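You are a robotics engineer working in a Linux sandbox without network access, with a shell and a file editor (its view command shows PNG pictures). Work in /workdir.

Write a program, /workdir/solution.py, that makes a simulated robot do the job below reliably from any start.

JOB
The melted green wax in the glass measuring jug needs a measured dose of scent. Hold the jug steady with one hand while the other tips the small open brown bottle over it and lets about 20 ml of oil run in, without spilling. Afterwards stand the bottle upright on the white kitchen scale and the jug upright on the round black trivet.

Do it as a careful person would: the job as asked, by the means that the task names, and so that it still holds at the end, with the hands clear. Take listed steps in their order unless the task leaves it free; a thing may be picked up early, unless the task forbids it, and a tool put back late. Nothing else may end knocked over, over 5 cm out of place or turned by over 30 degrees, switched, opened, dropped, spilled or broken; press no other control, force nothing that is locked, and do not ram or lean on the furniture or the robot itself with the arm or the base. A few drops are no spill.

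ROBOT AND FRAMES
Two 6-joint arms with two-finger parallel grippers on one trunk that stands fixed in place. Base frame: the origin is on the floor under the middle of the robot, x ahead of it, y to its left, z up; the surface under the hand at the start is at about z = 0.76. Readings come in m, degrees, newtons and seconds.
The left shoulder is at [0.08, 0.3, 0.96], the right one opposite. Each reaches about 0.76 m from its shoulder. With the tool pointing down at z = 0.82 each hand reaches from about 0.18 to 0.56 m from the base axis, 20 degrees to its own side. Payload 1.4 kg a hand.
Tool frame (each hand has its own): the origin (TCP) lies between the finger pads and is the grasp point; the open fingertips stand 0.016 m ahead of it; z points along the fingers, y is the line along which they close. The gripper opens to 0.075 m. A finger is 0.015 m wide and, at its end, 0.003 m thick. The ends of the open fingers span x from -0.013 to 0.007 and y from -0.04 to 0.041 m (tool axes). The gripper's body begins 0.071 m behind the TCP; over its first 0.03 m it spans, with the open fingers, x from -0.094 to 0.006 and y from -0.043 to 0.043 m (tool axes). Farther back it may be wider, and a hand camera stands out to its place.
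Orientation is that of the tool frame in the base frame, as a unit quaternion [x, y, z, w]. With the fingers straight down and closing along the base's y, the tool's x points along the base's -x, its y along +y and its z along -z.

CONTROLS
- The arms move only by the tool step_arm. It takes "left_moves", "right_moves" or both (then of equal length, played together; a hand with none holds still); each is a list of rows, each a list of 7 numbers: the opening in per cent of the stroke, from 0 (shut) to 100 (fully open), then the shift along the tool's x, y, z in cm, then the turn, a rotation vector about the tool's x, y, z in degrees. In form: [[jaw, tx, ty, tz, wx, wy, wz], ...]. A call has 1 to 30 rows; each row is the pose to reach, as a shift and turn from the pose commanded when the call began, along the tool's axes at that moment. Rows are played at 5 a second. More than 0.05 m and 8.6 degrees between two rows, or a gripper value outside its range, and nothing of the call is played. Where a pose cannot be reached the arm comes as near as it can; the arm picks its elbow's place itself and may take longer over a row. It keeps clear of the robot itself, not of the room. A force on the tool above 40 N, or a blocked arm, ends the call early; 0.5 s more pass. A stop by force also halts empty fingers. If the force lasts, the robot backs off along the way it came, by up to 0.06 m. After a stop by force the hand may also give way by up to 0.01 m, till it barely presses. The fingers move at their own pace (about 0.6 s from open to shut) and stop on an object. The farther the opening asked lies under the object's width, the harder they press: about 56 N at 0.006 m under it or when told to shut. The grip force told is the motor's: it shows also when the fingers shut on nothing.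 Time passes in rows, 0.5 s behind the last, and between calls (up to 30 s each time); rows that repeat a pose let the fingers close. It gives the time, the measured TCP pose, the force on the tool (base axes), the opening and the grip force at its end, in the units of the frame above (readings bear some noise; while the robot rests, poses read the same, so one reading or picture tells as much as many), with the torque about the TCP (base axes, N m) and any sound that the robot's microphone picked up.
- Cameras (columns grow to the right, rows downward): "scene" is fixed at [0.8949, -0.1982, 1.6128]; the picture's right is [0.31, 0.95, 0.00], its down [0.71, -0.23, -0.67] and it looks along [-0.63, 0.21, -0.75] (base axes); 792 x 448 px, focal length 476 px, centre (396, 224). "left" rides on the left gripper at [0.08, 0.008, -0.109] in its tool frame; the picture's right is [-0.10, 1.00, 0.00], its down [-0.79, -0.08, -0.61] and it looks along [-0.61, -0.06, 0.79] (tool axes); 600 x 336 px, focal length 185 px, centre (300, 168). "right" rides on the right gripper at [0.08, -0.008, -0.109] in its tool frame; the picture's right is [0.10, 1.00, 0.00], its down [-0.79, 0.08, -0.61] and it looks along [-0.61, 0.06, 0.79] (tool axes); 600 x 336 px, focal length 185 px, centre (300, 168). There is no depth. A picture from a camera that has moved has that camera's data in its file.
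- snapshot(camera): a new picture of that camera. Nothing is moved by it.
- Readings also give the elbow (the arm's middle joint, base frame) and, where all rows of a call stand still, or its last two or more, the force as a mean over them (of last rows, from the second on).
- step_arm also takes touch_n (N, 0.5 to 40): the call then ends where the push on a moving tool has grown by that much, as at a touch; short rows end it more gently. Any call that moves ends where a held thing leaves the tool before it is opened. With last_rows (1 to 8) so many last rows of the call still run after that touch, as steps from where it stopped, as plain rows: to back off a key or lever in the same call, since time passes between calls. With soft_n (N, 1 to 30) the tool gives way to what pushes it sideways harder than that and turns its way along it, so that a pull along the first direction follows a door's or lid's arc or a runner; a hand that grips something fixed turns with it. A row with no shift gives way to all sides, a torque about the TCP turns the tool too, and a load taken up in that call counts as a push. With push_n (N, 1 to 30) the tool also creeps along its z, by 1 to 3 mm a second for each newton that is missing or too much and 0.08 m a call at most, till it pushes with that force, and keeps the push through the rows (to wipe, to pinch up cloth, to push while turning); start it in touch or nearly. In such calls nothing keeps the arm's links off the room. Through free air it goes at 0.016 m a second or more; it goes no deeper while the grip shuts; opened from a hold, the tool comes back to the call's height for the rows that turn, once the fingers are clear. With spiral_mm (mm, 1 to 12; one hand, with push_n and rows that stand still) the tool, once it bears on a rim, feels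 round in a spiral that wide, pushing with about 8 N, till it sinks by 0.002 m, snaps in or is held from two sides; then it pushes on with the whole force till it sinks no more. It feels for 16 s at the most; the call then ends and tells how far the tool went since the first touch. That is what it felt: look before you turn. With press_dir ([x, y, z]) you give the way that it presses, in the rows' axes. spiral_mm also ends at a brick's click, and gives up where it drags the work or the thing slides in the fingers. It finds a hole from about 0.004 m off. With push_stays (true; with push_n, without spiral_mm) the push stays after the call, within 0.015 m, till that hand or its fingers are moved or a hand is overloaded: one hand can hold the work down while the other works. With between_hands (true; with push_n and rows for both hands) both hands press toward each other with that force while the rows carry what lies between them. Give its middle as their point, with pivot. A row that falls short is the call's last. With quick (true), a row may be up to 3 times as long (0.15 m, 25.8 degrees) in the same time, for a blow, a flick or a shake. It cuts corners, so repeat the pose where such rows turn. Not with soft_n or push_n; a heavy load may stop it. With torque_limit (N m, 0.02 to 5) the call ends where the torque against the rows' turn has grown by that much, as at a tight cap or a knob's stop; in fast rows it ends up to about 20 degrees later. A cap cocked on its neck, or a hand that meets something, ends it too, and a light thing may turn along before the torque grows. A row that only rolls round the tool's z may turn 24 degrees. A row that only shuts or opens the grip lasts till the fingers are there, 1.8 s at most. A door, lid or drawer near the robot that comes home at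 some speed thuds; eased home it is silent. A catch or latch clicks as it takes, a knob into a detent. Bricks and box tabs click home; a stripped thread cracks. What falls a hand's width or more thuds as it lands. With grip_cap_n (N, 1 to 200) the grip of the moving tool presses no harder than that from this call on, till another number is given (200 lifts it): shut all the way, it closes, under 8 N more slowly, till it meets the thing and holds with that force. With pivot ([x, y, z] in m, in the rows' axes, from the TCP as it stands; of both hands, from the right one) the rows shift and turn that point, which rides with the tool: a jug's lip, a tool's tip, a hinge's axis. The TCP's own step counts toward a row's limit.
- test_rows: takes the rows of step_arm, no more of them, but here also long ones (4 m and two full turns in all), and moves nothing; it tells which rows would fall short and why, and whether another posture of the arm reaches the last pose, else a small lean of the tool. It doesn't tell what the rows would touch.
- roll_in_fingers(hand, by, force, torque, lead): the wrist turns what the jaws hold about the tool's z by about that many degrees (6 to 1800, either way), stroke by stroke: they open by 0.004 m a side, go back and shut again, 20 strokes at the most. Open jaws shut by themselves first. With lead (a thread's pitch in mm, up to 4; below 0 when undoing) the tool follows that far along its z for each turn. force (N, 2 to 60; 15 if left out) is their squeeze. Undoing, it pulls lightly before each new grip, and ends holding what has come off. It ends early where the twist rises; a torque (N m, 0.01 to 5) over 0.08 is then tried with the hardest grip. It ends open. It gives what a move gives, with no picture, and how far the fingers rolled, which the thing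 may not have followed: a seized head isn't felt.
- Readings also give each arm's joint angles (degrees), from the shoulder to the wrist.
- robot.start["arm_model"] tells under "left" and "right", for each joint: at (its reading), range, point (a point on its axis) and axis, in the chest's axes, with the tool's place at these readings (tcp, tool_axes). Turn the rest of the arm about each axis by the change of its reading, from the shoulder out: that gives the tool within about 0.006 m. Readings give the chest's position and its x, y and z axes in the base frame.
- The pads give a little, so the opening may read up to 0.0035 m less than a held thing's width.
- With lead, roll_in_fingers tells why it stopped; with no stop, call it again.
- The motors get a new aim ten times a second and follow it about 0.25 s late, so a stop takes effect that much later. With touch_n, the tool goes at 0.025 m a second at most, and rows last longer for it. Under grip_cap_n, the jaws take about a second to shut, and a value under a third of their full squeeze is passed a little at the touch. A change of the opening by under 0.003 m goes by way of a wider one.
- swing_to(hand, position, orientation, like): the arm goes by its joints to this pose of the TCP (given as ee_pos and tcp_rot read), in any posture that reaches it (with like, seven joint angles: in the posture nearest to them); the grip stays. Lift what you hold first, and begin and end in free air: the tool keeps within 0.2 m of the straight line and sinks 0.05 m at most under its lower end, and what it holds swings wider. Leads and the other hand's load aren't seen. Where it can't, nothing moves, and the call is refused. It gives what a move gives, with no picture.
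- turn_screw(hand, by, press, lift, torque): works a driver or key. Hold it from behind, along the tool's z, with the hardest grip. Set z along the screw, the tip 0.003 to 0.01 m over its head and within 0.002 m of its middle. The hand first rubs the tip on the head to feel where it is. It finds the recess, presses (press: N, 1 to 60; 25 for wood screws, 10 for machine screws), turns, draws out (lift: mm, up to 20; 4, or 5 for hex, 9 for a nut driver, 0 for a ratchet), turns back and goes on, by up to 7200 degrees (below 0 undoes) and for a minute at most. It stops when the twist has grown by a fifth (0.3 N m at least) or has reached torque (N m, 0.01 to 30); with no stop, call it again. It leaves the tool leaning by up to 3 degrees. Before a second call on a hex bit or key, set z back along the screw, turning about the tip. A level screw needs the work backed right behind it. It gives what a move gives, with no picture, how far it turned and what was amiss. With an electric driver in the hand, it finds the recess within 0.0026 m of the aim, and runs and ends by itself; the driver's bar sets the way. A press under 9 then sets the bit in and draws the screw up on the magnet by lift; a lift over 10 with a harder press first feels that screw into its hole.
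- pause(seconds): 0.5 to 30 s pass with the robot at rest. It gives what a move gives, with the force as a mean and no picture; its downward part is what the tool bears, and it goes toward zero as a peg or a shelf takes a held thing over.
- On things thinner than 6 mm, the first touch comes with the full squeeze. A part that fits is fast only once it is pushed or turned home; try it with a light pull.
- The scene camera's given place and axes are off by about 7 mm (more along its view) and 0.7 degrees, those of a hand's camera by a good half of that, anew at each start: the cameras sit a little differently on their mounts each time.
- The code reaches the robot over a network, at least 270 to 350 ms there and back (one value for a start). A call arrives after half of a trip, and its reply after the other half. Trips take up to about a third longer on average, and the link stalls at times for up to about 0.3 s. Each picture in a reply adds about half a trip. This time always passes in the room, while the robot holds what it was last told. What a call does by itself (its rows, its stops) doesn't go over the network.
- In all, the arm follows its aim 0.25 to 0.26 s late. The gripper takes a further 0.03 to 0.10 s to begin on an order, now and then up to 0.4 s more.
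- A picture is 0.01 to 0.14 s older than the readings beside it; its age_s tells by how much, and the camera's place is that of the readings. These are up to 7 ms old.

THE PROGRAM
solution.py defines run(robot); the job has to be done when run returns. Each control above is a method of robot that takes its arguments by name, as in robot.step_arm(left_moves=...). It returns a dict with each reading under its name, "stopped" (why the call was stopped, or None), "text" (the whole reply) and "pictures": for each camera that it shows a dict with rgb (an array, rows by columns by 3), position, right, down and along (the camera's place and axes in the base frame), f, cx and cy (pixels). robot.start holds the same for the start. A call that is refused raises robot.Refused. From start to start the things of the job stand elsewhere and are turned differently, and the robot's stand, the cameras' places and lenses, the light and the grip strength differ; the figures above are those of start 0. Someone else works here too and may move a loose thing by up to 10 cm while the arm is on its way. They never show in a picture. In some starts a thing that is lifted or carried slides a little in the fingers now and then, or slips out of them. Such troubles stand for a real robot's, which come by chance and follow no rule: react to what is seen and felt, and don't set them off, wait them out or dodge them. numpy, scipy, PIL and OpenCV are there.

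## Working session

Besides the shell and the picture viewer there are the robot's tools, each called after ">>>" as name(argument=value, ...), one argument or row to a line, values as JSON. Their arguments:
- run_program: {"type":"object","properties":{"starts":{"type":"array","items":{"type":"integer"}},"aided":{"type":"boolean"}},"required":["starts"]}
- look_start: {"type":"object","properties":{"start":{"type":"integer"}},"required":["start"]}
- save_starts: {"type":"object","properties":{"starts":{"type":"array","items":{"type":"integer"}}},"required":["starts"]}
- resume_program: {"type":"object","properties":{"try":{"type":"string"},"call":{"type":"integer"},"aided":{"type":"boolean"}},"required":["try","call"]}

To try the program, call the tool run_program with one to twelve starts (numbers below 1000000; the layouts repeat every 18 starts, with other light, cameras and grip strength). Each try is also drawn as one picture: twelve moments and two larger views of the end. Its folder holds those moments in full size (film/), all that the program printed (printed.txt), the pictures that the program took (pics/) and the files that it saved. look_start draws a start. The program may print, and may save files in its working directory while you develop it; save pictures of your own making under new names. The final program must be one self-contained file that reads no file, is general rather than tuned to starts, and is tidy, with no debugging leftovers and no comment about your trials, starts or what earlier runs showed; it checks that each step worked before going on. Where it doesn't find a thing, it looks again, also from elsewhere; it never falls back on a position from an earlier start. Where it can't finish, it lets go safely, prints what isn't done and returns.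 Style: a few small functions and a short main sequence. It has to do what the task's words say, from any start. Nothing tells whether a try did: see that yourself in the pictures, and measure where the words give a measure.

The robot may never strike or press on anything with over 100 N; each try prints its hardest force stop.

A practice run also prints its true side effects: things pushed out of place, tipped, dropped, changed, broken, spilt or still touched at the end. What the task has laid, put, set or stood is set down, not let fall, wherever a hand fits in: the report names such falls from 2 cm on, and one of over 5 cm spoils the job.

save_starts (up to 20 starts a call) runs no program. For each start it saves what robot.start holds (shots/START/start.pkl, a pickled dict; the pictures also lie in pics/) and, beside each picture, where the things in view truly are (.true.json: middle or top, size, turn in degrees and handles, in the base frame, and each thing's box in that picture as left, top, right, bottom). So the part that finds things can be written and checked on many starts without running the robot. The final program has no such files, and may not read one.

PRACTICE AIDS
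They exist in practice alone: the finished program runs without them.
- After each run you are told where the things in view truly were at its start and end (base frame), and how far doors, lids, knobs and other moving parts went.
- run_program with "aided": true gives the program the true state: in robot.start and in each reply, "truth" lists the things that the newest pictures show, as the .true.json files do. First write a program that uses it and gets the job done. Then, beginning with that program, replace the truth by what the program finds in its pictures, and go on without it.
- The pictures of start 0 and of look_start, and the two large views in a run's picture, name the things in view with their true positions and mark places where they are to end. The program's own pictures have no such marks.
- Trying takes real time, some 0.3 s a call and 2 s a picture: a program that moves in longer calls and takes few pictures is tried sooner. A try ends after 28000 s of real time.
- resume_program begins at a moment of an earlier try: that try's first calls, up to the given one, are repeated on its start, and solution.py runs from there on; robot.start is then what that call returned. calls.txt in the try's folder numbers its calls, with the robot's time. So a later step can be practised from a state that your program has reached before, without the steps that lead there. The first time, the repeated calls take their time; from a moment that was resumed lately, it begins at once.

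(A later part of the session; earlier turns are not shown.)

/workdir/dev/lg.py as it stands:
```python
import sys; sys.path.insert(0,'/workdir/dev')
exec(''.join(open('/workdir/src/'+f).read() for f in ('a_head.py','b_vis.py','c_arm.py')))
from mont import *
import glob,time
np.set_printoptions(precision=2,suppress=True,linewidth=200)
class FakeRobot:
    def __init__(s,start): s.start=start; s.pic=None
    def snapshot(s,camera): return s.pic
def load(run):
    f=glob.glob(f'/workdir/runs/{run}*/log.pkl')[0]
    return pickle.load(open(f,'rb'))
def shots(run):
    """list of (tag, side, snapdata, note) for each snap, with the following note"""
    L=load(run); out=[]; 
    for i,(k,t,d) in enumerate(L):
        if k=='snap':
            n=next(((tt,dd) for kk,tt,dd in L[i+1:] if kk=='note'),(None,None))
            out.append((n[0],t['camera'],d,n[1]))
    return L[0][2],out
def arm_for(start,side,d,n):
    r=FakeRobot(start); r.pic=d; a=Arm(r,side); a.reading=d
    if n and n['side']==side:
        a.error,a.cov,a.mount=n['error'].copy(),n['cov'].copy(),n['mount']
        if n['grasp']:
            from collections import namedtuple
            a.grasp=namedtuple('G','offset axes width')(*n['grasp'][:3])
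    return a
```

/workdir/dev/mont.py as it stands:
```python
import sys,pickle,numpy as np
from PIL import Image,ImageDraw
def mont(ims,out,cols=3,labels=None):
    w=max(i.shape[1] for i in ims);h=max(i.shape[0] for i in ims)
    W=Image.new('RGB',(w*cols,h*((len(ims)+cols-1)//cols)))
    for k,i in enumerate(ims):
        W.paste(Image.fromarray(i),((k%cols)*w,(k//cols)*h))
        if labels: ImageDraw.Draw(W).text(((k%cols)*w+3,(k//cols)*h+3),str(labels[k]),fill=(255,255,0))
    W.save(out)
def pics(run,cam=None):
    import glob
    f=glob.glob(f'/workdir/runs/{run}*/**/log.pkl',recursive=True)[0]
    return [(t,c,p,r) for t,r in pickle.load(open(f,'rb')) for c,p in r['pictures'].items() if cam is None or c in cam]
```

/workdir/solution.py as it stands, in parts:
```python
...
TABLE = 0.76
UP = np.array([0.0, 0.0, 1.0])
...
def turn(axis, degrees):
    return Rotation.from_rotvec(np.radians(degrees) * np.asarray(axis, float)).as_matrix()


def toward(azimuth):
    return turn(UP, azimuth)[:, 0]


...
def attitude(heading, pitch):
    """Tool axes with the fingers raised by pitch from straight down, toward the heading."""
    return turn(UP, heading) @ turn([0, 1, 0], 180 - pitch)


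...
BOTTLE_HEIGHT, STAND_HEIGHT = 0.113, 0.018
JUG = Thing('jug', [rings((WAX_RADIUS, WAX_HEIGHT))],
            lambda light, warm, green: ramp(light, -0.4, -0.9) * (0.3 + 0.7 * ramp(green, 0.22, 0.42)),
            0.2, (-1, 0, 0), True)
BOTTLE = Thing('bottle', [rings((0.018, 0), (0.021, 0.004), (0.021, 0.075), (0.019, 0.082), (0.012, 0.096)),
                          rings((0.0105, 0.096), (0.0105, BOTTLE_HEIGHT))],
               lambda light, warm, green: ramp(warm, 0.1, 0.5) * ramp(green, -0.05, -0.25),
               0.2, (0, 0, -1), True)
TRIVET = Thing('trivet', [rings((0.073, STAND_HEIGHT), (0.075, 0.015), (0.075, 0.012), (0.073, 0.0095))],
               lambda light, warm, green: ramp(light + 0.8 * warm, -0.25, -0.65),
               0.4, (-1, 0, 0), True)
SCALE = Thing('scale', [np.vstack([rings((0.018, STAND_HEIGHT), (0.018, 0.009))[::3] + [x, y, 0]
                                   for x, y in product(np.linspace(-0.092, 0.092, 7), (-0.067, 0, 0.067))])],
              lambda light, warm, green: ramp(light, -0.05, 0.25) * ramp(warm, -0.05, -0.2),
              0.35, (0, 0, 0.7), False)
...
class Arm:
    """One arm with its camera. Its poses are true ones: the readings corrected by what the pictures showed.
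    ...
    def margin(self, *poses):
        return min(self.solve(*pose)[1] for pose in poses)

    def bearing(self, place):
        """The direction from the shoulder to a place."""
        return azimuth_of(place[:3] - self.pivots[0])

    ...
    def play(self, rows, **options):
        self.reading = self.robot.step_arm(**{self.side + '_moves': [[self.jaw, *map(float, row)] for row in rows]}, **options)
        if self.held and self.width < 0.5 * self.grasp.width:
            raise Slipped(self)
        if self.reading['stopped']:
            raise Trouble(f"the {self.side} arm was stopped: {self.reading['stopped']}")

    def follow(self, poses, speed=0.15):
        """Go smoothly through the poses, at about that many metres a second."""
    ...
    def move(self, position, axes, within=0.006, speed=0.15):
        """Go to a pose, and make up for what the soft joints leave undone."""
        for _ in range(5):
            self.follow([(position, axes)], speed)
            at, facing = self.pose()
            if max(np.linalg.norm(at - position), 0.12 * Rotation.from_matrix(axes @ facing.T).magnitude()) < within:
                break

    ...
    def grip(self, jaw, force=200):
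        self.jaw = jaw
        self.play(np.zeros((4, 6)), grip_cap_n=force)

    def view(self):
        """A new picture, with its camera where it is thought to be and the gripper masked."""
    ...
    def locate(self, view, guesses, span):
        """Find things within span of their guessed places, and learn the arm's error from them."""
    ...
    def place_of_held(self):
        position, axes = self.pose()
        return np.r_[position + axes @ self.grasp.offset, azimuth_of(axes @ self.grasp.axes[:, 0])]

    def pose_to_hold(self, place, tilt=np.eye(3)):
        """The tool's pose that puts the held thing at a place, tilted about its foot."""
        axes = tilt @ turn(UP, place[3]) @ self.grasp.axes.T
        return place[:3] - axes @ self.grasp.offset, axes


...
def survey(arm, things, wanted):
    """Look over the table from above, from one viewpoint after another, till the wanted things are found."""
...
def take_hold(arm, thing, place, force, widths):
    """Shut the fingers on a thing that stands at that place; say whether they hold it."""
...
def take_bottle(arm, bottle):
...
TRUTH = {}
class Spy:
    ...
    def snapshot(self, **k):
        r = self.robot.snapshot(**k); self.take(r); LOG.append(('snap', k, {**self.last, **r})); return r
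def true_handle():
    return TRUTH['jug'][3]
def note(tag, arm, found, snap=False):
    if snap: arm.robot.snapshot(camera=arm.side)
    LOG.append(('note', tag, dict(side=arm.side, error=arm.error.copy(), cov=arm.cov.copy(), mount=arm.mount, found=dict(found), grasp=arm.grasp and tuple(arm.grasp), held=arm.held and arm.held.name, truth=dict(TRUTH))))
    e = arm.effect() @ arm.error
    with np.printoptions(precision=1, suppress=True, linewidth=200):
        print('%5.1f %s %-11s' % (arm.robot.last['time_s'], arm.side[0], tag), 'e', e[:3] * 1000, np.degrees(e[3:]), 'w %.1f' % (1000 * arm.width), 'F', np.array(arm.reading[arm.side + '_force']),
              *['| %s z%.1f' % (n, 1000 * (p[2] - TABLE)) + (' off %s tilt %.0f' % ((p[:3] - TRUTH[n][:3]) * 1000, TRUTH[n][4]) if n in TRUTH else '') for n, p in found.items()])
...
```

View /tmp/m.png

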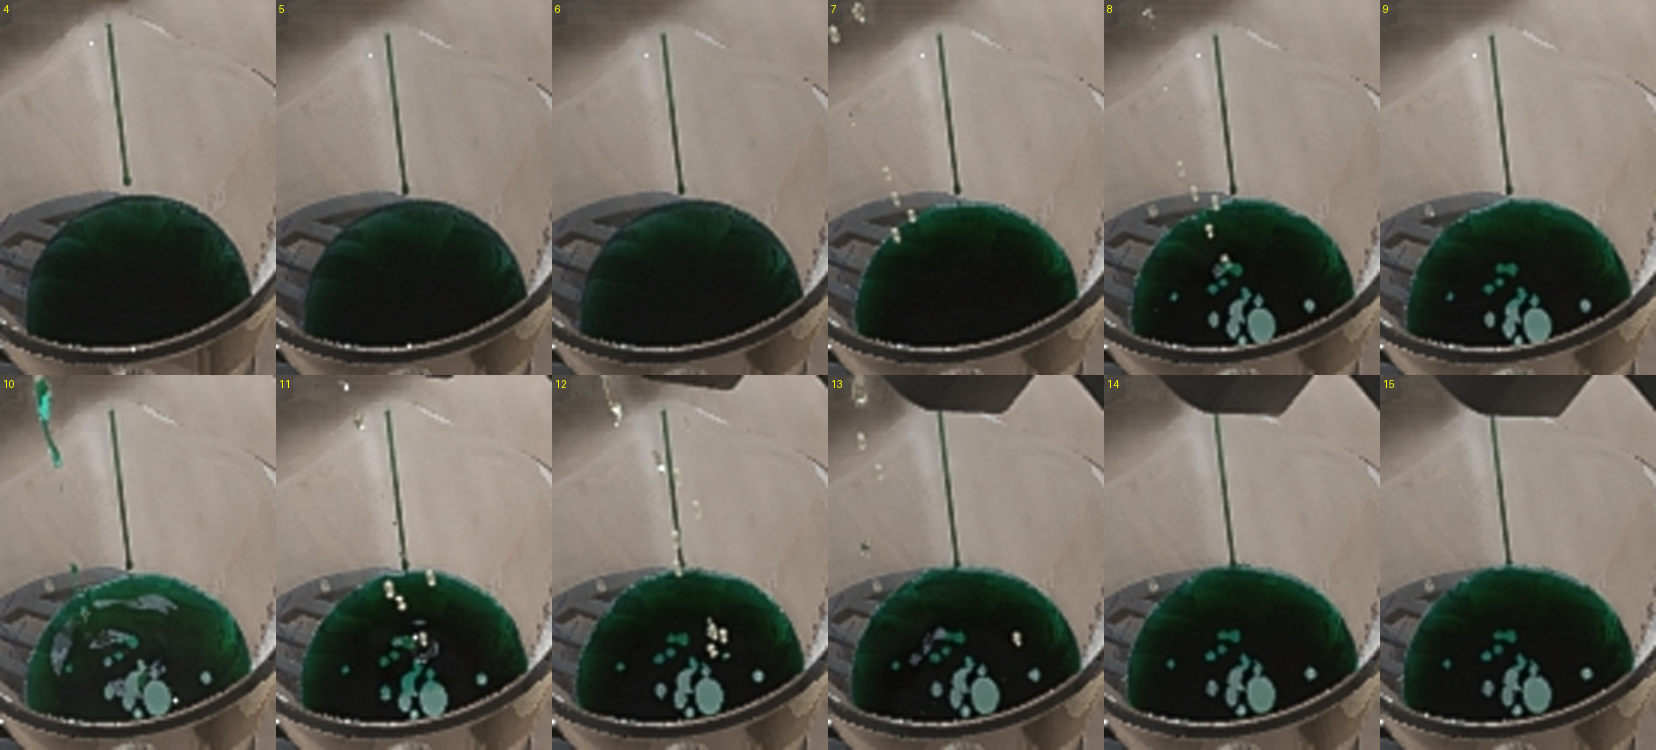

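```bash
cd /workdir
cat > dev/exp_grip.py <<'E'


def _run(robot):
    left, right = Arm(robot, 'left'), Arm(robot, 'right')
    near_left = survey(left, [JUG, TRIVET, SCALE], [JUG, TRIVET])
    jug = np.r_[near_left['jug'][:3], true_handle()]
    for r, z, pitch in [(.079, .075, -44), (.066, .062, -44), (.068, .085, -44), (.087, .06, -44), (.075, .05, -44), (.085, .05, -35), (.087, .06, 0), (.066, .078, 0)]:
        pose = lambda above: (jug[:3] + r * toward(jug[3]) + (z + above) * UP, attitude(jug[3], pitch))
        print('--- grasp', r, z, pitch, 'margin %.0f' % left.margin(pose(0)))
        for above in (0.07, 0.02, 0):
            left.move(*pose(above), within=0.003 + above / 12, speed=0.08)
            found = left.locate(left.view(), [(JUG, jug)], 0.02)
            jug = np.r_[found.get('jug', jug)[:3], true_handle()]
        if not take_hold(left, JUG, jug, 200, (0.007, 0.016)):
            continue
        print('   tcp in jug', np.round(-left.grasp.offset @ left.grasp.axes, 4), 'force', left.reading['left_grasp_force'])
        left.move(*left.pose_to_hold(jug + [0, 0, 0.045, 0]), within=0.006, speed=0.08)
        note('lifted', left, {'jug': left.place_of_held()}, True)
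        left.play(np.zeros((15, 6)))
        note('waited', left, {'jug': left.place_of_held()}, True)
        tilt = TRUTH['jug'][4]
        if tilt > 4:
            p, R = left.pose()
            left.move(p, turn(toward(jug[3] + 90), tilt) @ R, within=0.003, speed=0.05)
            left.play(np.zeros((10, 6)))
            note('comp', left, {'jug': left.place_of_held()}, True)
        left.move(*left.pose_to_hold(jug), within=0.003, speed=0.05)
        left.held = None
        left.grip(100)
        left.move(*pose(0.07), within=0.01)
    left.move(np.array([0.38, 0.33, TABLE + 0.22]), attitude(0, 10), within=0.03)
    near_right = survey(right, [BOTTLE, TRIVET, SCALE], [BOTTLE, TRIVET, SCALE])
    take_bottle(right, near_right['bottle'])
    scale = near_right['scale']
    pan = np.r_[scale[:3] + 0.018 * toward(scale[3]) + STAND_HEIGHT * UP, right.bearing(scale)]
    right.move(*right.pose_to_hold(pan + [0, 0, 0.05, 0]), within=0.02)
    right.move(*right.pose_to_hold(pan + [0, 0, -0.003, 0]), within=0.004, speed=0.05)
    right.held = None
    right.grip(100)
    position, axes = right.pose()
    right.move(position - 0.09 * axes[:, 2], axes, within=0.02, speed=0.08)
    right.move(pan[:3] + [-0.1, 0, 0.16], attitude(0, 15), within=0.03)
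    note('scale', right, {}, True)
E
cat src/*.py dev/exp_grip.py > solution.py
```

```text
(no output)
```

>>> run_program(
  starts=[11],
  aided=true,
)

```text
start 11: the program crashed; ended at 423 s after 230 calls; force stops 0; side effects: scent is still touched; something was spilt; picture: runs/010_start11/film.png
truly, at the start (base frame, m): glass measuring jug middle [0.453, 0.213, 0.809], turned -81.0 degrees; fragrance oil bottle middle [0.424, -0.11, 0.816], turned -116.0 degrees; kitchen scale pan top [0.498, -0.25, 0.778], turned -90.0 degrees; trivet top [0.461, 0.021, 0.778], turned -6.0 degrees; kitchen scale tare button middle [0.394, -0.305, 0.779], slid to -0.0 (shut 0.0, open 0.002); kitchen scale middle [0.48, -0.25, 0.769], turned -90.0 degrees; lid middle [0.43, -0.4, 0.768], turned -90.0 degrees; candle lighter middle [0.345, -0.62, 0.774], turned -90.0 degrees; trivet middle [0.461, 0.021, 0.769], turned -6.0 degrees; lighter button middle [0.345, -0.593, 0.79], slid to -0.0 (shut 0.0, open 0.004); spoon rest middle [0.675, -0.42, 0.774], turned -6.0 degrees; sponge middle [0.425, -0.63, 0.776]; craft stick middle [0.712, 0.469, 0.761], turned -88.0 degrees; spoon middle [0.42, 0.67, 0.769], turned 5.0 degrees; candle wick middle [0.668, -0.016, 0.828]; craft stick middle [0.737, 0.497, 0.761], turned -81.0 degrees
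truly, at the end (base frame, m): glass measuring jug middle [0.474, 0.199, 0.809], turned -92.0 degrees; fragrance oil bottle middle [0.415, -0.117, 0.817], turned -111.0 degrees; kitchen scale pan top [0.498, -0.25, 0.778], turned -90.0 degrees; trivet top [0.461, 0.021, 0.778], turned -6.0 degrees; trivet middle [0.461, 0.021, 0.769], turned -6.0 degrees; kitchen scale middle [0.48, -0.25, 0.769], turned -90.0 degrees; kitchen scale tare button middle [0.394, -0.305, 0.779], slid to -0.0 (shut 0.0, open 0.002); candle wick middle [0.668, -0.016, 0.828]; wicked paper cup middle [0.696, -0.008, 0.804], turned -50.0 degrees; lid middle [0.43, -0.4, 0.768], turned -90.0 degrees; wicked paper cup middle [0.767, -0.099, 0.804], turned -65.0 degrees; polka dot tray middle [0.753, 0.021, 0.78], turned -112.0 degrees; wicked paper cup middle [0.737, 0.084, 0.804], turned -10.0 degrees; wicked paper cup middle [0.783, -0.009, 0.804], turned 35.0 degrees; craft stick middle [0.67, 0.485, 0.761], turned -92.0 degrees; craft stick middle [0.682, 0.474, 0.761], turned -91.0 degrees
truly, parts that move: kitchen scale tare button slides from 0 (shut) to 2 (open) mm: -0 at the start, -0 to -0 on the way, -0 at the end; lighter button slides from 0 (shut) to 4 (open) mm: -0 at the start, -0 to -0 on the way, -0 at the end
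.9 -9.5  0. ] tilt 0
   tcp in jug [0.063  0.0013 0.0739] force 51.6
362.6 l lifted      e [ 3.2 -4.5 -5.3] [2.  4.4 3. ] w 11.3 F [ 0.7 -0.6 -5.9] | jug z42.4 off [ -0.6 -16.2  12.4] tilt 12
367.0 l waited      e [ 3.2 -4.5 -5.4] [2.  4.4 3. ] w 11.3 F [ 0.7 -0.9 -6.1] | jug z42.7 off [ -0.3 -16.1  12.7] tilt 12
374.7 l comp        e [ 3.8 -5.9 -5. ] [1.7 5.2 2.9] w 11.3 F [-2.9 -0.8 -4. ] | jug z57.7 off [ -0.7 -23.1  20.7] tilt 1
399.4 r survey      e [-6.6  1.2  3.1] [ 1.4 -3.1  0.5] w 75.2 F [ 0.  -2.  -2.5] | bottle z0.0 off [-8.1 -4.6  0.5] tilt 0 | trivet z0.0 off [-14.   -3.2   0. ] tilt 0 | scale z0.0 off [ 1. -2.  0.] tilt 0
407.8 r bottle 0.13 e [-9.1  1.8 12.2] [ 2.8 -2.4 -1.1] w 75.2 F [-1.2 -1.4  2.2] | bottle z0.0 off [-3.5 -2.4  0.5] tilt 0
411.0 r bottle 0.08 e [-9.2  2.  12.1] [ 2.8 -2.4 -1.1] w 75.2 F [-2.9 -1.2  1.4] | bottle z0.0 off [-3.3 -1.8  0.5] tilt 0
413.9 r bottle 0.04 e [-9.   2.6 12.5] [ 2.9 -2.3 -1. ] w 75.2 F [-3.2 -1.1  1.8] | bottle z0.0 off [-3.5 -0.7  0.5] tilt 0
416.7 r bottle 0.00 e [-9.2  2.9 12.9] [ 3.  -2.2 -1. ] w 75.2 F [-2.1 -0.8  2.2] | bottle z0.0 off [-3.3 -0.1  0.5] tilt 0
420.4 r hold        e [-9.2  2.9 12.9] [ 3.  -2.2 -1. ] w 40.5 F [-1.2 -0.9  4. ] | bottle z0.0 off [-3.3 -0.1  0.5] tilt 0
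Traceback (most recent call last):
  File "solution.py", line 636, in run
    _run(Spy(robot))
    ~~~~^^^^^^^^^^^^
  File "solution.py", line 671, in _run
    take_bottle(right, near_right['bottle'])
    ~~~~~~~~~~~^^^^^^^^^^^^^^^^^^^^^^^^^^^^^
  File "solution.py", line 479, in take_bottle
    arm.move(*arm.pose_to_hold(arm.place_of_held() + [0, 0, 0.045, 0]), within=0.01, speed=0.08)
    ~~~~~~~~^^^^^^^^^^^^^^^^^^^^^^^^^^^^^^^^^^^^^^^^^^^^^^^^^^^^^^^^^^^^^^^^^^^^^^^^^^^^^^^^^^^^
  File "solution.py", line 341, in move
    self.follow([(position, axes)], speed)
    ~~~~~~~~~~~^^^^^^^^^^^^^^^^^^^^^^^^^^^
  File "solution.py", line 335, in follow
    self.play(np.c_[100 * back.apply(positions[rest] - positions[first]), (back * turns[rest]).as_rotvec(degrees=True)])
    ~~~~~~~~~^^^^^^^^^^^^^^^^^^^^^^^^^^^^^^^^^^^^^^^^^^^^^^^^^^^^^^^^^^^^^^^^^^^^^^^^^^^^^^^^^^^^^^^^^^^^^^^^^^^^^^^^^^^
  File "solution.py", line 317, in play
    raise Slipped(self)
<run_path>.Slipped: the bottle slipped out of the fingers
```

```bash
cd /workdir; grep -v "^ *File\|survey" runs/010_start11/printed.txt | cut -c1-170 | sed 's/e \[[^]]*\] \[[^]]*\]//' | head -70; tail -5 runs/010_start11/calls.txt | cut -c1-300; python3 - <<'E'
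exec(open('/workdir/dev/lg.py').read())
L=load('010')
for k,t,d in L[-3:]:
    if k=='step': print(np.round(t['right_moves'],2).tolist(), d['stopped'], d['text'][:900])
E
```

```text
--- grasp 0.079 0.075 -44 margin 38
 28.2 l hold         w 12.0 F [-2.2 -1.3  1. ] | jug z0.0 off [-3.  -5.7  0. ] tilt 0
   tcp in jug [ 0.0773 -0.      0.0748] force 51.4
 33.5 l lifted       w 11.4 F [ 4.5  3.7 -6.7] | jug z46.0 off [  1.  -13.5  14. ] tilt 12
 37.9 l waited       w 11.4 F [ 3.   1.7 -6.4] | jug z46.4 off [  1.7 -13.   14.4] tilt 12
 45.7 l comp         w 11.4 F [-3.3 -2.9 -3.9] | jug z64.0 off [  2.4 -18.1  21. ] tilt 2
--- grasp 0.066 0.062 -44 margin 37
 71.9 l hold         w 10.7 F [-1.4 -0.3  0.7] | jug z0.0 off [-3.8 -4.8  0. ] tilt 0
   tcp in jug [ 0.0606 -0.0007  0.0613] force 51.9
 79.9 l lifted       w 12.1 F [-2.  -0.4  4.6] | jug z63.6 off [  4.5 -18.1  49.6] tilt 20
 84.3 l waited       w 12.1 F [-0.5 -0.5  3.9] | jug z63.6 off [  4.4 -18.   49.6] tilt 20
 96.8 l comp         w 12.1 F [ 1.4  3.  -6.9] | jug z87.3 off [  2.1 -14.7  65.3] tilt 3
--- grasp 0.068 0.085 -44 margin 36
129.9 l hold         w 12.1 F [0.5 1.7 1.3] | jug z0.0 off [-3.7 -6.   0. ] tilt 0
   tcp in jug [ 0.0669 -0.0014  0.0854] force 51.5
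135.3 l lifted       w 12.1 F [ 0.5  0.5 -7.1] | jug z45.8 off [-2.7 -6.3  2.8] tilt 1
139.7 l waited       w 12.1 F [ 0.5 -0.2 -6.9] | jug z46.1 off [-2.2 -6.   3.1] tilt 1
--- grasp 0.087 0.06 -44 margin 37
165.1 l hold         w 12.1 F [-0.4  1.1  0.6] | jug z0.0 off [-5.2 -7.   0. ] tilt 0
   tcp in jug [0.086  0.0007 0.0566] force 52.0
170.6 l lifted       w 12.1 F [ 8.   4.8 -7.8] | jug z48.8 off [-4.7 -6.4 15.8] tilt 12
175.0 l waited       w 12.1 F [ 5.1  2.1 -5.5] | jug z48.6 off [-5.  -6.9 15.6] tilt 12
182.8 l comp         w 12.1 F [-4.3 -2.9 -3.9] | jug z69.8 off [ -4.3 -12.1  19.8] tilt 1
--- grasp 0.075 0.05 -44 margin 36
210.4 l hold         w 11.8 F [1.  0.5 0.8] | jug z0.0 off [-4.4 -5.1  0. ] tilt 0
   tcp in jug [ 0.0732 -0.0004  0.0494] force 52.2
215.4 l lifted       w 11.9 F [ 3.7  0.  -3.9] | jug z45.8 off [-0.4 -7.3 28.8] tilt 25
219.8 l waited       w 11.9 F [ 2.   0.6 -4.9] | jug z46.0 off [-0.4 -7.5 29. ] tilt 25
231.0 l comp         w 11.8 F [-1.6 -3.  -3.4] | jug z85.0 off [  1.9 -14.   68. ] tilt 26
--- grasp 0.085 0.05 -35 margin 38
260.3 l hold         w 12.0 F [-1.5 -0.2  1.2] | jug z0.0 off [-5.2 -7.2  0. ] tilt 0
   tcp in jug [ 0.0838 -0.0005  0.0479] force 51.9
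265.4 l lifted       w 12.0 F [-0.1  0.5 -7.1] | jug z41.3 off [-1.7 -8.3 25.3] tilt 22
269.8 l waited       w 12.0 F [ 0.  -0.5 -6.9] | jug z41.6 off [-2.5 -8.2 25.6] tilt 22
279.2 l comp         w 12.0 F [-0.5 -1.9 -2.9] | jug z78.4 off [ -0.5 -12.9  34.4] tilt 1
--- grasp 0.087 0.06 0 margin 28
309.9 l hold         w 11.7 F [0.8 0.8 2.7] | jug z0.0 off [ -4.9 -10.8   0. ] tilt 0
   tcp in jug [ 0.0864 -0.0008  0.0594] force 52.2
314.9 l lifted       w 11.8 F [ 2.7 -0.1 -6.9] | jug z45.1 off [ -5.5 -19.8  28.1] tilt 25
319.4 l waited       w 11.7 F [ 0.8  0.4 -5.8] | jug z45.4 off [ -5.4 -19.9  28.4] tilt 25
329.9 l comp         w 11.8 F [ 0.4  0.3 -3.7] | jug z88.1 off [ -7.2 -24.6  49.1] tilt 4
--- grasp 0.066 0.078 0 margin 24
358.8 l hold         w 11.2 F [-3.   0.2  1.3] | jug z0.0 off [-3.9 -9.5  0. ] tilt 0
   tcp in jug [0.063  0.0013 0.0739] force 51.6
362.6 l lifted       w 11.3 F [ 0.7 -0.6 -5.9] | jug z42.4 off [ -0.6 -16.2  12.4] tilt 12
367.0 l waited       w 11.3 F [ 0.7 -0.9 -6.1] | jug z42.7 off [ -0.3 -16.1  12.7] tilt 12
374.7 l comp         w 11.3 F [-2.9 -0.8 -4. ] | jug z57.7 off [ -0.7 -23.1  20.7] tilt 1
407.8 r bottle 0.13  w 75.2 F [-1.2 -1.4  2.2] | bottle z0.0 off [-3.5 -2.4  0.5] tilt 0
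411.0 r bottle 0.08  w 75.2 F [-2.9 -1.2  1.4] | bottle z0.0 off [-3.3 -1.8  0.5] tilt 0
413.9 r bottle 0.04  w 75.2 F [-3.2 -1.1  1.8] | bottle z0.0 off [-3.5 -0.7  0.5] tilt 0
416.7 r bottle 0.00  w 75.2 F [-2.1 -0.8  2.2] | bottle z0.0 off [-3.3 -0.1  0.5] tilt 0
420.4 r hold         w 40.5 F [-1.2 -0.9  4. ] | bottle z0.0 off [-3.3 -0.1  0.5] tilt 0
Traceback (most recent call last):
<run_path>.Slipped: the bottle slipped out of the fingers
226 414.3 s snapshot
227 416.7 s step_arm
228 417.1 s snapshot
229 420.4 s step_arm
230 423.1 s step_arm
[[0.0, 0.0, 0.0, 0.0, 0.0, 0.0, 0.0], [0.0, 0.0, 0.0, 0.0, 0.0, 0.0, 0.0], [0.0, 0.0, 0.0, 0.0, 0.0, 0.0, 0.0], [0.0, 0.0, 0.0, 0.0, 0.0, 0.0, 0.0]] None time_s: 420.4
left_ee_pos: [0.3782, 0.3403, 0.9866]
left_tcp_rot: [0.023, 0.992, -0.01, 0.126]
left_force: [0.9, -0.3, -0.2]
left_mean force: [1.56, -0.32, -0.04]
left_wrist_torque: [0.03, -0.05, 0.05]
left_grip_width: 0.0751
left_grasp_force: 0.1
left_joint angles: [-7.6, 6.9, 0.0, 94.9, 64.0, 86.7, -9.8]
left_elbow: [0.1117, 0.3089, 1.222]
right_ee_pos: [0.4334, -0.1118, 0.8011]
right_tcp_rot: [-0.23, 0.868, 0.098, 0.428]
right_force: [-1.2, -0.9, 4.0]
right_mean force: [-2.21, -1.09, 2.24]
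right_wrist_torque: [-0.05, 0.03, -0.04]
right_grip_width: 0.0405
right_grasp_force: 30.3
right_joint angles: [26.7, 24.1, 0.0, 139.2, -35.5, 89.2, -2.5]
right_elbow: [0.1737, -0.2437, 1.1987]
right joints allow a turn about the tool's z of: [120.0, -120.0]
chest position: [0.0001, 0.0001, 0.9598]
chest axes: [[1.0, 0.0, 0.0], [0.0, 1.0, 0.0], [0.0, 0.0, 1.0]]
[[0.0, -0.24, -0.01, -0.18, 0.01, 0.0, -0.0], [0.0, -0.89, -0.03, -0.66, 0.04, 0.0, -0.02], [0.0, -1.77, -0.07, -1.33, 0.08, 0.0, -0.03], [0.0, -2.66, -0.1, -1.99, 0.12, 0.0, -0.05], [0.0, -3.31, -0.12, -2.48, 0.15, 0.0, -0.07], [0.0, -3.54, -0.13, -2.65, 0.16, 0.0, -0.07]] None time_s: 423.1
left_ee_pos: [0.3782, 0.3403, 0.9866]
left_tcp_rot: [0.023, 0.992, -0.01, 0.126]
left_force: [2.3, -0.1, 0.2]
left_wrist_torque: [0.01, 0.0, 0.05]
left_grip_width: 0.0751
left_grasp_force: 0.1
left_joint angles: [-7.6, 6.9, 0.0, 95.0, 64.0, 86.7, -9.8]
left_elbow: [0.1117, 0.3089, 1.222]
right_ee_pos: [0.4359, -0.1097, 0.8447]
right_tcp_rot: [-0.23, 0.866, 0.099, 0.433]
right_force: [0.6, -0.7, 1.8]
right_wrist_torque: [0.03, 0.04, -0.01]
right_grip_width: 0.0183
right_grasp_force: 29.5
right_joint angles: [26.9, 15.4, 0.0, 137.0, -25.2, 89.3, -2.5]
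right_elbow: [0.1401, -0.2578, 1.2159]
right joints allow a turn about the tool's z of: [120.0, -120.0]
chest position: [0.0001, 0.0001, 0.9598]
chest axes: [[1.0, 0.0, 0.0], [0.0, 1.0, 0.0], [0.0, 0.0, 1.0]]
```

View /workdir/runs/010_start11/film.png

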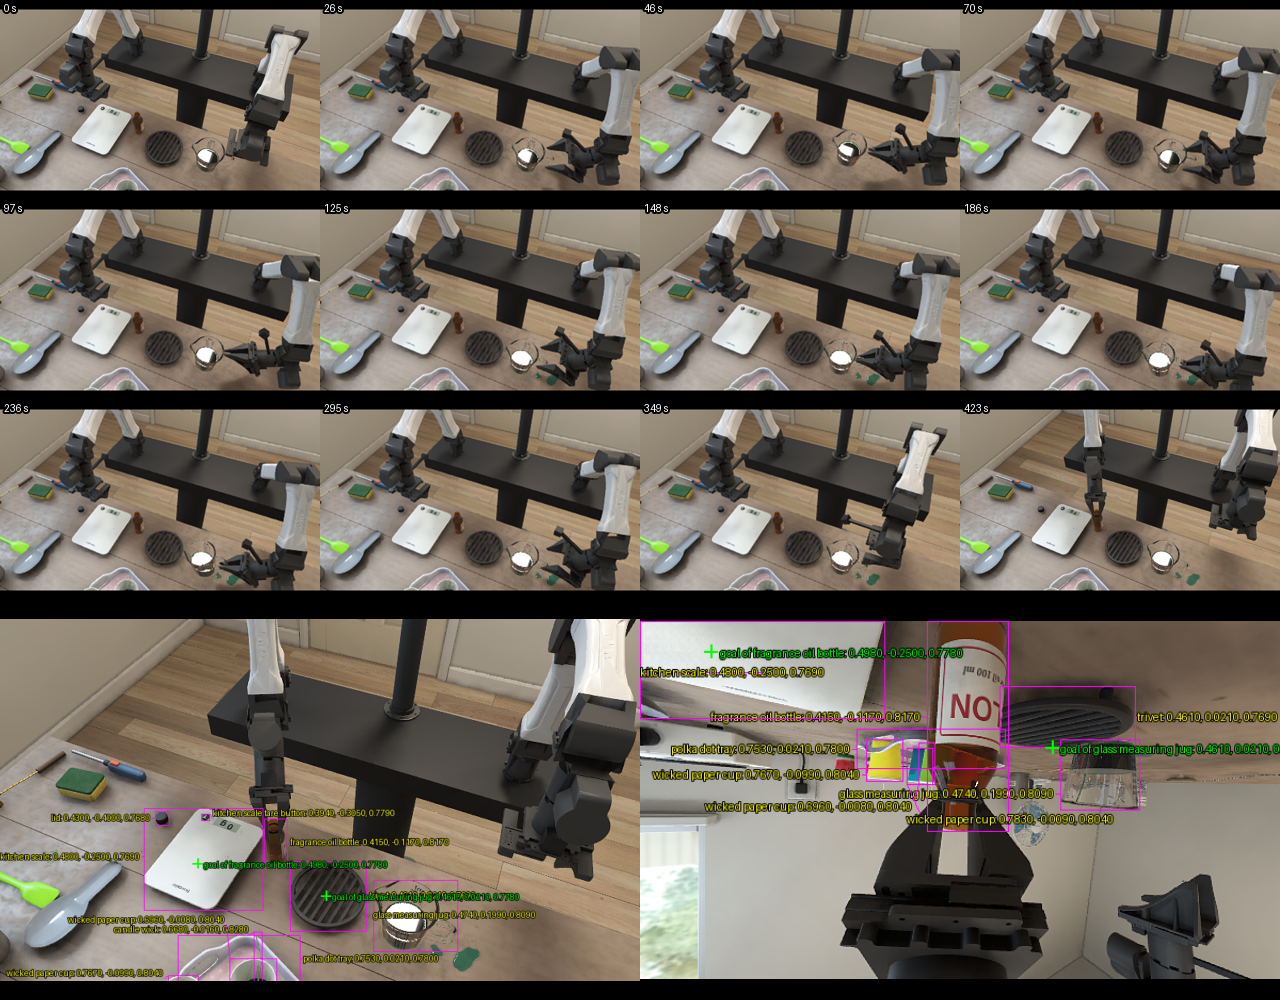

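```bash
cd /workdir
cat > /tmp/a.py <<'E'
exec(open('/workdir/dev/lg.py').read())
start,S=shots('010')
print([(i,s[0]) for i,s in enumerate(S)])
z=lambda im:cv2.resize(im[0:220,190:410],None,fx=1.8,fy=1.8,interpolation=cv2.INTER_CUBIC)
idx=[i for i,s in enumerate(S) if s[0]=='lifted']
sel=[]
for i in idx[:4]: sel+=[i-3,i-1,i]
mont([z(S[i][2]['pictures']['left']['rgb']) for i in sel],'/tmp/m.png',3,sel)
E
python3 /tmp/a.py
```

```text
[(0, 'survey'), (1, 'survey'), (2, 'hold'), (3, 'hold'), (4, 'hold'), (5, 'lifted'), (6, 'waited'), (7, 'comp'), (8, 'hold'), (9, 'hold'), (10, 'hold'), (11, 'lifted'), (12, 'waited'), (13, 'comp'), (14, 'hold'), (15, 'hold'), (16, 'hold'), (17, 'lifted'), (18, 'waited'), (19, 'hold'), (20, 'hold'), (21, 'hold'), (22, 'lifted'), (23, 'waited'), (24, 'comp'), (25, 'hold'), (26, 'hold'), (27, 'hold'), (28, 'lifted'), (29, 'waited'), (30, 'comp'), (31, 'hold'), (32, 'hold'), (33, 'hold'), (34, 'lifted'), (35, 'waited'), (36, 'comp'), (37, 'hold'), (38, 'hold'), (39, 'hold'), (40, 'lifted'), (41, 'waited'), (42, 'comp'), (43, 'hold'), (44, 'hold'), (45, 'hold'), (46, 'lifted'), (47, 'waited'), (48, 'comp'), (49, 'survey'), (50, 'survey'), (51, 'bottle 0.13'), (52, 'bottle 0.08'), (53, 'bottle 0.04'), (54, 'bottle 0.00')]
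```

View /tmp/m.png

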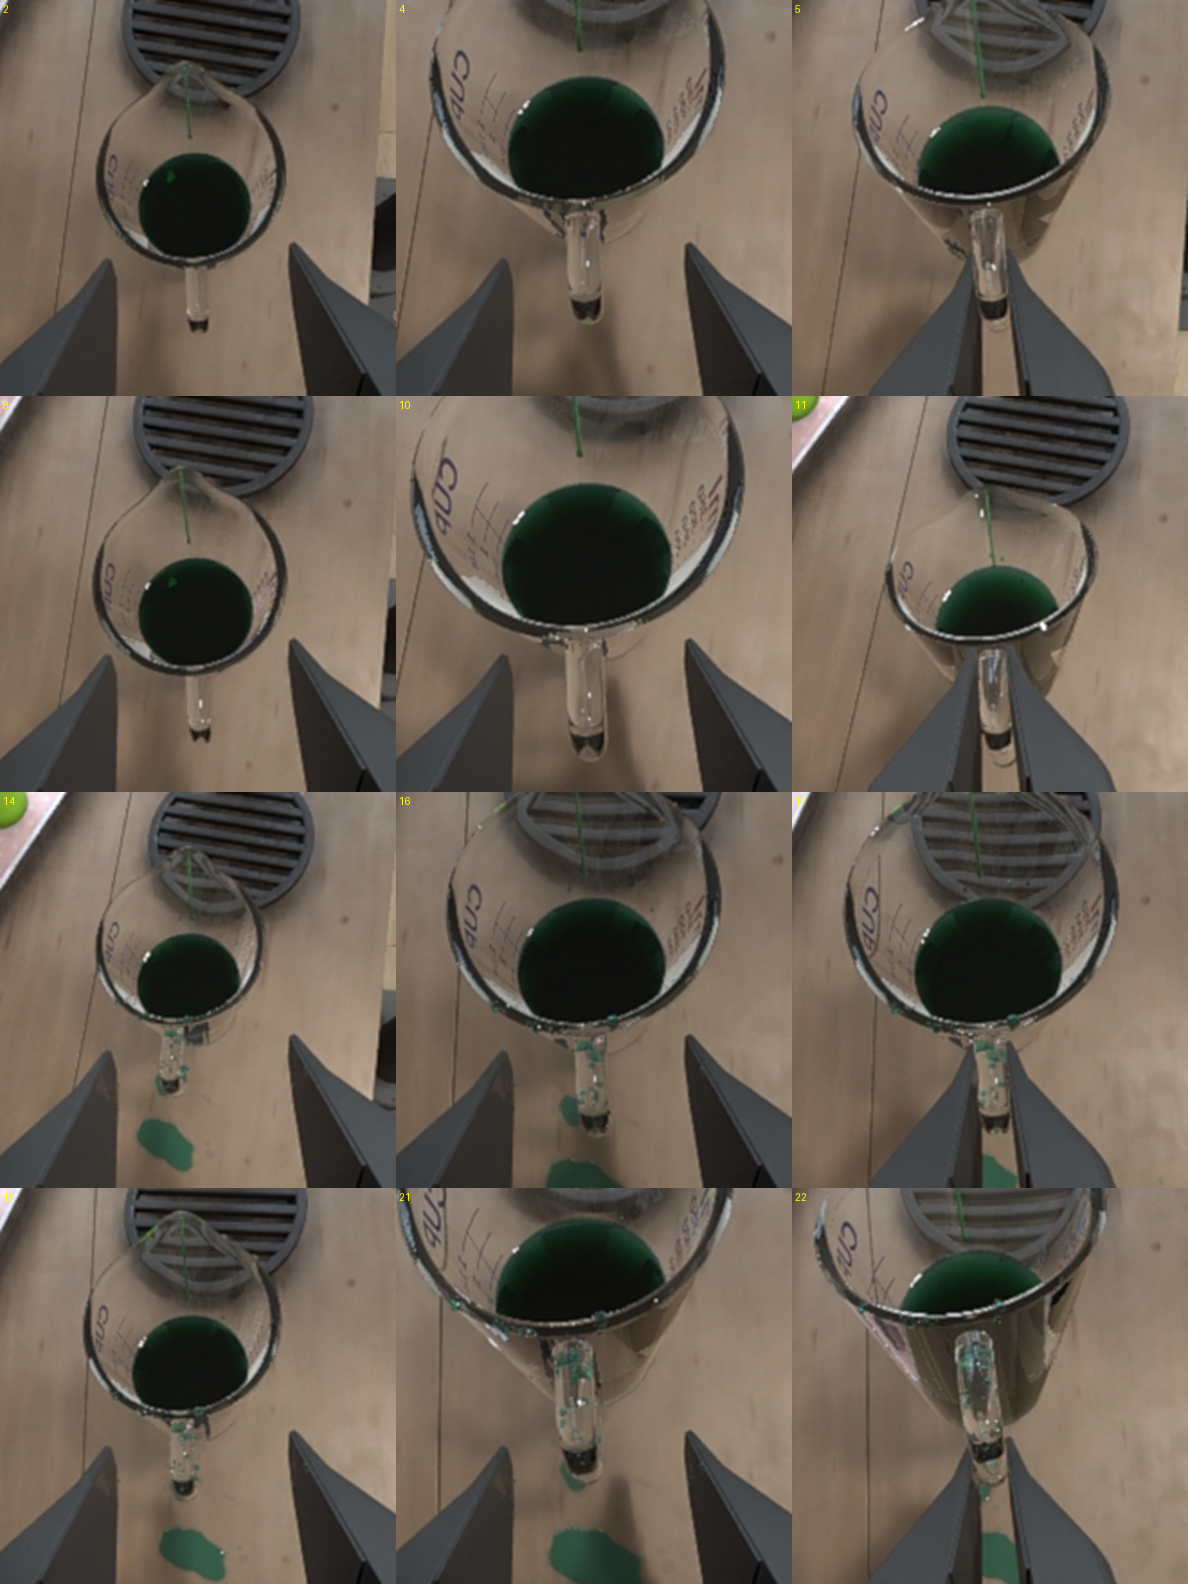

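```bash
cd /workdir; cat > /tmp/a.py <<'E'
exec(open('/workdir/dev/lg.py').read())
start,S=shots('010')
a=Arm(FakeRobot(start),'left')
print(a.limits)
def hp(x,y,az,pitch,z=0): return np.array([x,y,TABLE+.085+z])+.068*toward(az), attitude(az,pitch)
for pitch in (-44,-52,-60,-68):
    print('pitch',pitch)
    for (x,y,z) in [(.43,.03,.045),(.33,-.06,.018),(.33,.07,.018),(.52,-.06,.018),(.52,.07,.018),(.40,.2,0),(.46,.2,0),(.5,.25,0),(.46,.3,0)]:
        b=a.bearing(np.array([x,y,0]))
        print('  ',x,y,'bearing %4.0f'%b,' '.join('%4.0f'%max(-9,a.margin(hp(x,y,b+d,pitch,z),hp(x,y,b+d,pitch,z+.06))) for d in range(70,161,10)))
for r in ('009','010'):
    print(r,[ (d['left_grasp_force']) for k,t,d in load(r) if k=='step' and d['left_grasp_force']>40][:3])
E
python3 /tmp/a.py; grep -h "grasp_force" runs/00*/printed.txt | head -3
```

```text
[[-148.  173.]
 [ -88.  118.]
 [   2.  175.]
 [ -88.   88.]
 [   2.  178.]
 [-118.  118.]]
pitch -44
   0.43 0.03 bearing  -36   -9   -9   -9   -4   14   25   11   -5   -9   -9
   0.33 -0.06 bearing  -53   -9   -9   -9    3   20   26   11   -4   -9   -9
   0.33 0.07 bearing  -40   -9   -9    1   12   23   35   24    9   -8   -9
   0.52 -0.06 bearing  -38   -9   -9   -9   -9   -9   16    2   -9   -9   -9
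   0.52 0.07 bearing  -27   -9   -9   -9   -9   12   21    6   -9   -9   -9
   0.4 0.2 bearing  -16   -9   -7    4   16   27   38   24    9   -8   -9
   0.46 0.2 bearing  -14   -9   -9   -4   11   26   30   16    0   -9   -9
   0.5 0.25 bearing   -6   -9   -9   -9    8   24   27   12   -3   -9   -9
   0.46 0.3 bearing   -0   -9   -9   -2   13   26   32   17    2   -9   -9
pitch -52
   0.43 0.03 bearing  -36   -9   -9   -9   -9   13   27   10   -7   -9   -9
   0.33 -0.06 bearing  -53   -9   -9   -9   -2   19   28   11   -6   -9   -9
   0.33 0.07 bearing  -40   -9   -9   -5    7   21   35   27   10   -9   -9
   0.52 -0.06 bearing  -38   -9   -9   -9   -9   -9   16   -0   -9   -9   -9
   0.52 0.07 bearing  -27   -9   -9   -9   -9   12   22    5   -9   -9   -9
   0.4 0.2 bearing  -16   -9   -9   -2   11   24   37   27   10   -9   -9
   0.46 0.2 bearing  -14   -9   -9   -9    7   24   33   17   -1   -9   -9
   0.5 0.25 bearing   -6   -9   -9   -9    3   22   29   12   -5   -9   -9
   0.46 0.3 bearing   -0   -9   -9   -9    8   24   35   19    1   -9   -9
pitch -60
   0.43 0.03 bearing  -36   -9   -9   -9   -9   11   28    9   -9   -9   -9
   0.33 -0.06 bearing  -53   -9   -9   -9   -9   16   28   10   -9   -9   -9
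   0.33 0.07 bearing  -40   -9   -9   -9    2   16   30   28   10   -9   -9
   0.52 -0.06 bearing  -38   -9   -9   -9   -9   -9   15   -4   -9   -9   -9
   0.52 0.07 bearing  -27   -9   -9   -9   -9   10   22    2   -9   -9   -9
   0.4 0.2 bearing  -16   -9   -9   -9    5   19   30   28   10   -9   -9
   0.46 0.2 bearing  -14   -9   -9   -9   -0   20   28   17   -4   -9   -9
   0.5 0.25 bearing   -6   -9   -9   -9   -4   19   28   11   -8   -9   -9
   0.46 0.3 bearing   -0   -9   -9   -9    1   20   28   19   -1   -9   -9
pitch -68
   0.43 0.03 bearing  -36   -9   -9   -9   -9    5   20    5   -9   -9   -9
   0.33 -0.06 bearing  -53   -9   -9   -9   -9   10   20    7   -9   -9   -9
   0.33 0.07 bearing  -40   -9   -9   -9   -6    9   23   20    7   -9   -9
   0.52 -0.06 bearing  -38   -9   -9   -9   -9   -9   -9   -9   -9   -9   -9
   0.52 0.07 bearing  -27   -9   -9   -9   -9   -9   20   -4   -9   -9   -9
   0.4 0.2 bearing  -16   -9   -9   -9   -3   12   23   20    7   -9   -9
   0.46 0.2 bearing  -14   -9   -9   -9   -9   13   21   16   -9   -9   -9
   0.5 0.25 bearing   -6   -9   -9   -9   -9   13   20    8   -9   -9   -9
   0.46 0.3 bearing   -0   -9   -9   -9   -7   13   21   19   -7   -9   -9
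009 [54.0, 54.1, 54.2]
010 [51.4, 51.7, 52.1]
left_grasp_force: 0.0
right_grasp_force: 0.0
dict_keys(['stopped', 'text', 'time_s', 'left_ee_pos', 'left_tcp_rot', 'left_force', 'left_wrist_torque', 'left_grip_width', 'left_grasp_force', 'left_joint angles', 'left_elbow', 'right_ee_pos', 'right_tcp_rot', 'right_force', 'right_wrist_torque', 'right_grip_width', 'right_grasp_force', 'right_joint angles', 'right_elbow', "left joints allow a turn about the tool's z of", 'chest position', 'chest axes', 'truth', 'pictures'])
```

```bash
cd /workdir; cat > dev/exp_grip.py <<'E'


def _run(robot):
    left, right = Arm(robot, 'left'), Arm(robot, 'right')
    near_left = survey(left, [JUG, TRIVET, SCALE], [JUG, TRIVET])
    jug = np.r_[near_left['jug'][:3], true_handle()]
    quiet = lambda: robot.snapshot(camera='left') and TRUTH['jug']
    for r, z, pitch in [(.068, .085, -44), (.074, .085, -44), (.068, .080, -44), (.068, .090, -44), (.068, .085, -56), (.074, .085, -56), (.068, .080, -56), (.068, .090, -56), (.064, .086, -56), (.068, .085, 0), (.066, .088, 20)]:
        pose = lambda above: (jug[:3] + r * toward(jug[3]) + (z + above) * UP, attitude(jug[3], pitch))
        for above in (0.05, 0.015, 0):
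            left.move(*pose(above), within=0.002 + above / 12, speed=0.08)
            found = left.locate(left.view(), [(JUG, jug)], 0.02)
            jug = np.r_[found.get('jug', jug)[:3], true_handle()]
        left.grip(0)
        p0, R0 = left.pose(); w0 = left.width; j0 = quiet().copy()
        left.move(p0 + 0.035 * UP, R0, within=0.006, speed=0.08)
        j1 = quiet().copy(); p1 = left.pose()[0]
        for d in (0.04, 0):
            left.follow([(p0 + 0.035 * UP + [0, d, 0], R0)], 0.15)
        j2 = quiet().copy(); p2 = left.pose()[0]
        print('grasp', r, z, pitch, 'tcp', np.round((p0 - jug[:3]) @ turn(UP, jug[3]) * 1000, 1), 'F', left.reading['left_grasp_force'], 'w', w0, left.width,
              'tilt', j1[4], j2[4], 'drop %.0f %.0f' % (1000 * (p1[2] - p0[2] - j1[2] + j0[2]), 1000 * (p2[2] - p0[2] - j2[2] + j0[2])))
        left.move(p0 + (0.002 if p2[2] - p0[2] - j2[2] + j0[2] < 0.02 or j2[4] > 10 else 0.015) * UP, R0, within=0.003, speed=0.05)
        left.grip(100)
        left.move(*pose(0.05), within=0.01)
    left.move(np.array([0.38, 0.33, TABLE + 0.22]), attitude(0, 10), within=0.03)
    near_right = survey(right, [BOTTLE, TRIVET, SCALE], [BOTTLE, TRIVET, SCALE])
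    take_bottle(right, near_right['bottle'])
    scale = near_right['scale']
    pan = np.r_[scale[:3] + 0.018 * toward(scale[3]) + STAND_HEIGHT * UP, right.bearing(scale)]
    right.move(*right.pose_to_hold(pan + [0, 0, 0.05, 0]), within=0.02)
    right.move(*right.pose_to_hold(pan + [0, 0, -0.003, 0]), within=0.004, speed=0.05)
    right.held = None
    right.grip(100)
    position, axes = right.pose()
    right.move(position - 0.09 * axes[:, 2], axes, within=0.02, speed=0.08)
    right.move(pan[:3] + [-0.1, 0, 0.16], attitude(0, 15), within=0.03)
    note('scale', right, {}, True)
_note = note
def note(tag, arm, found, snap=False):
    import io, contextlib
    with contextlib.redirect_stdout(io.StringIO()):
        _note(tag, arm, found, snap)
E
cat src/*.py dev/exp_grip.py > solution.py
```

```text
(no output)
```

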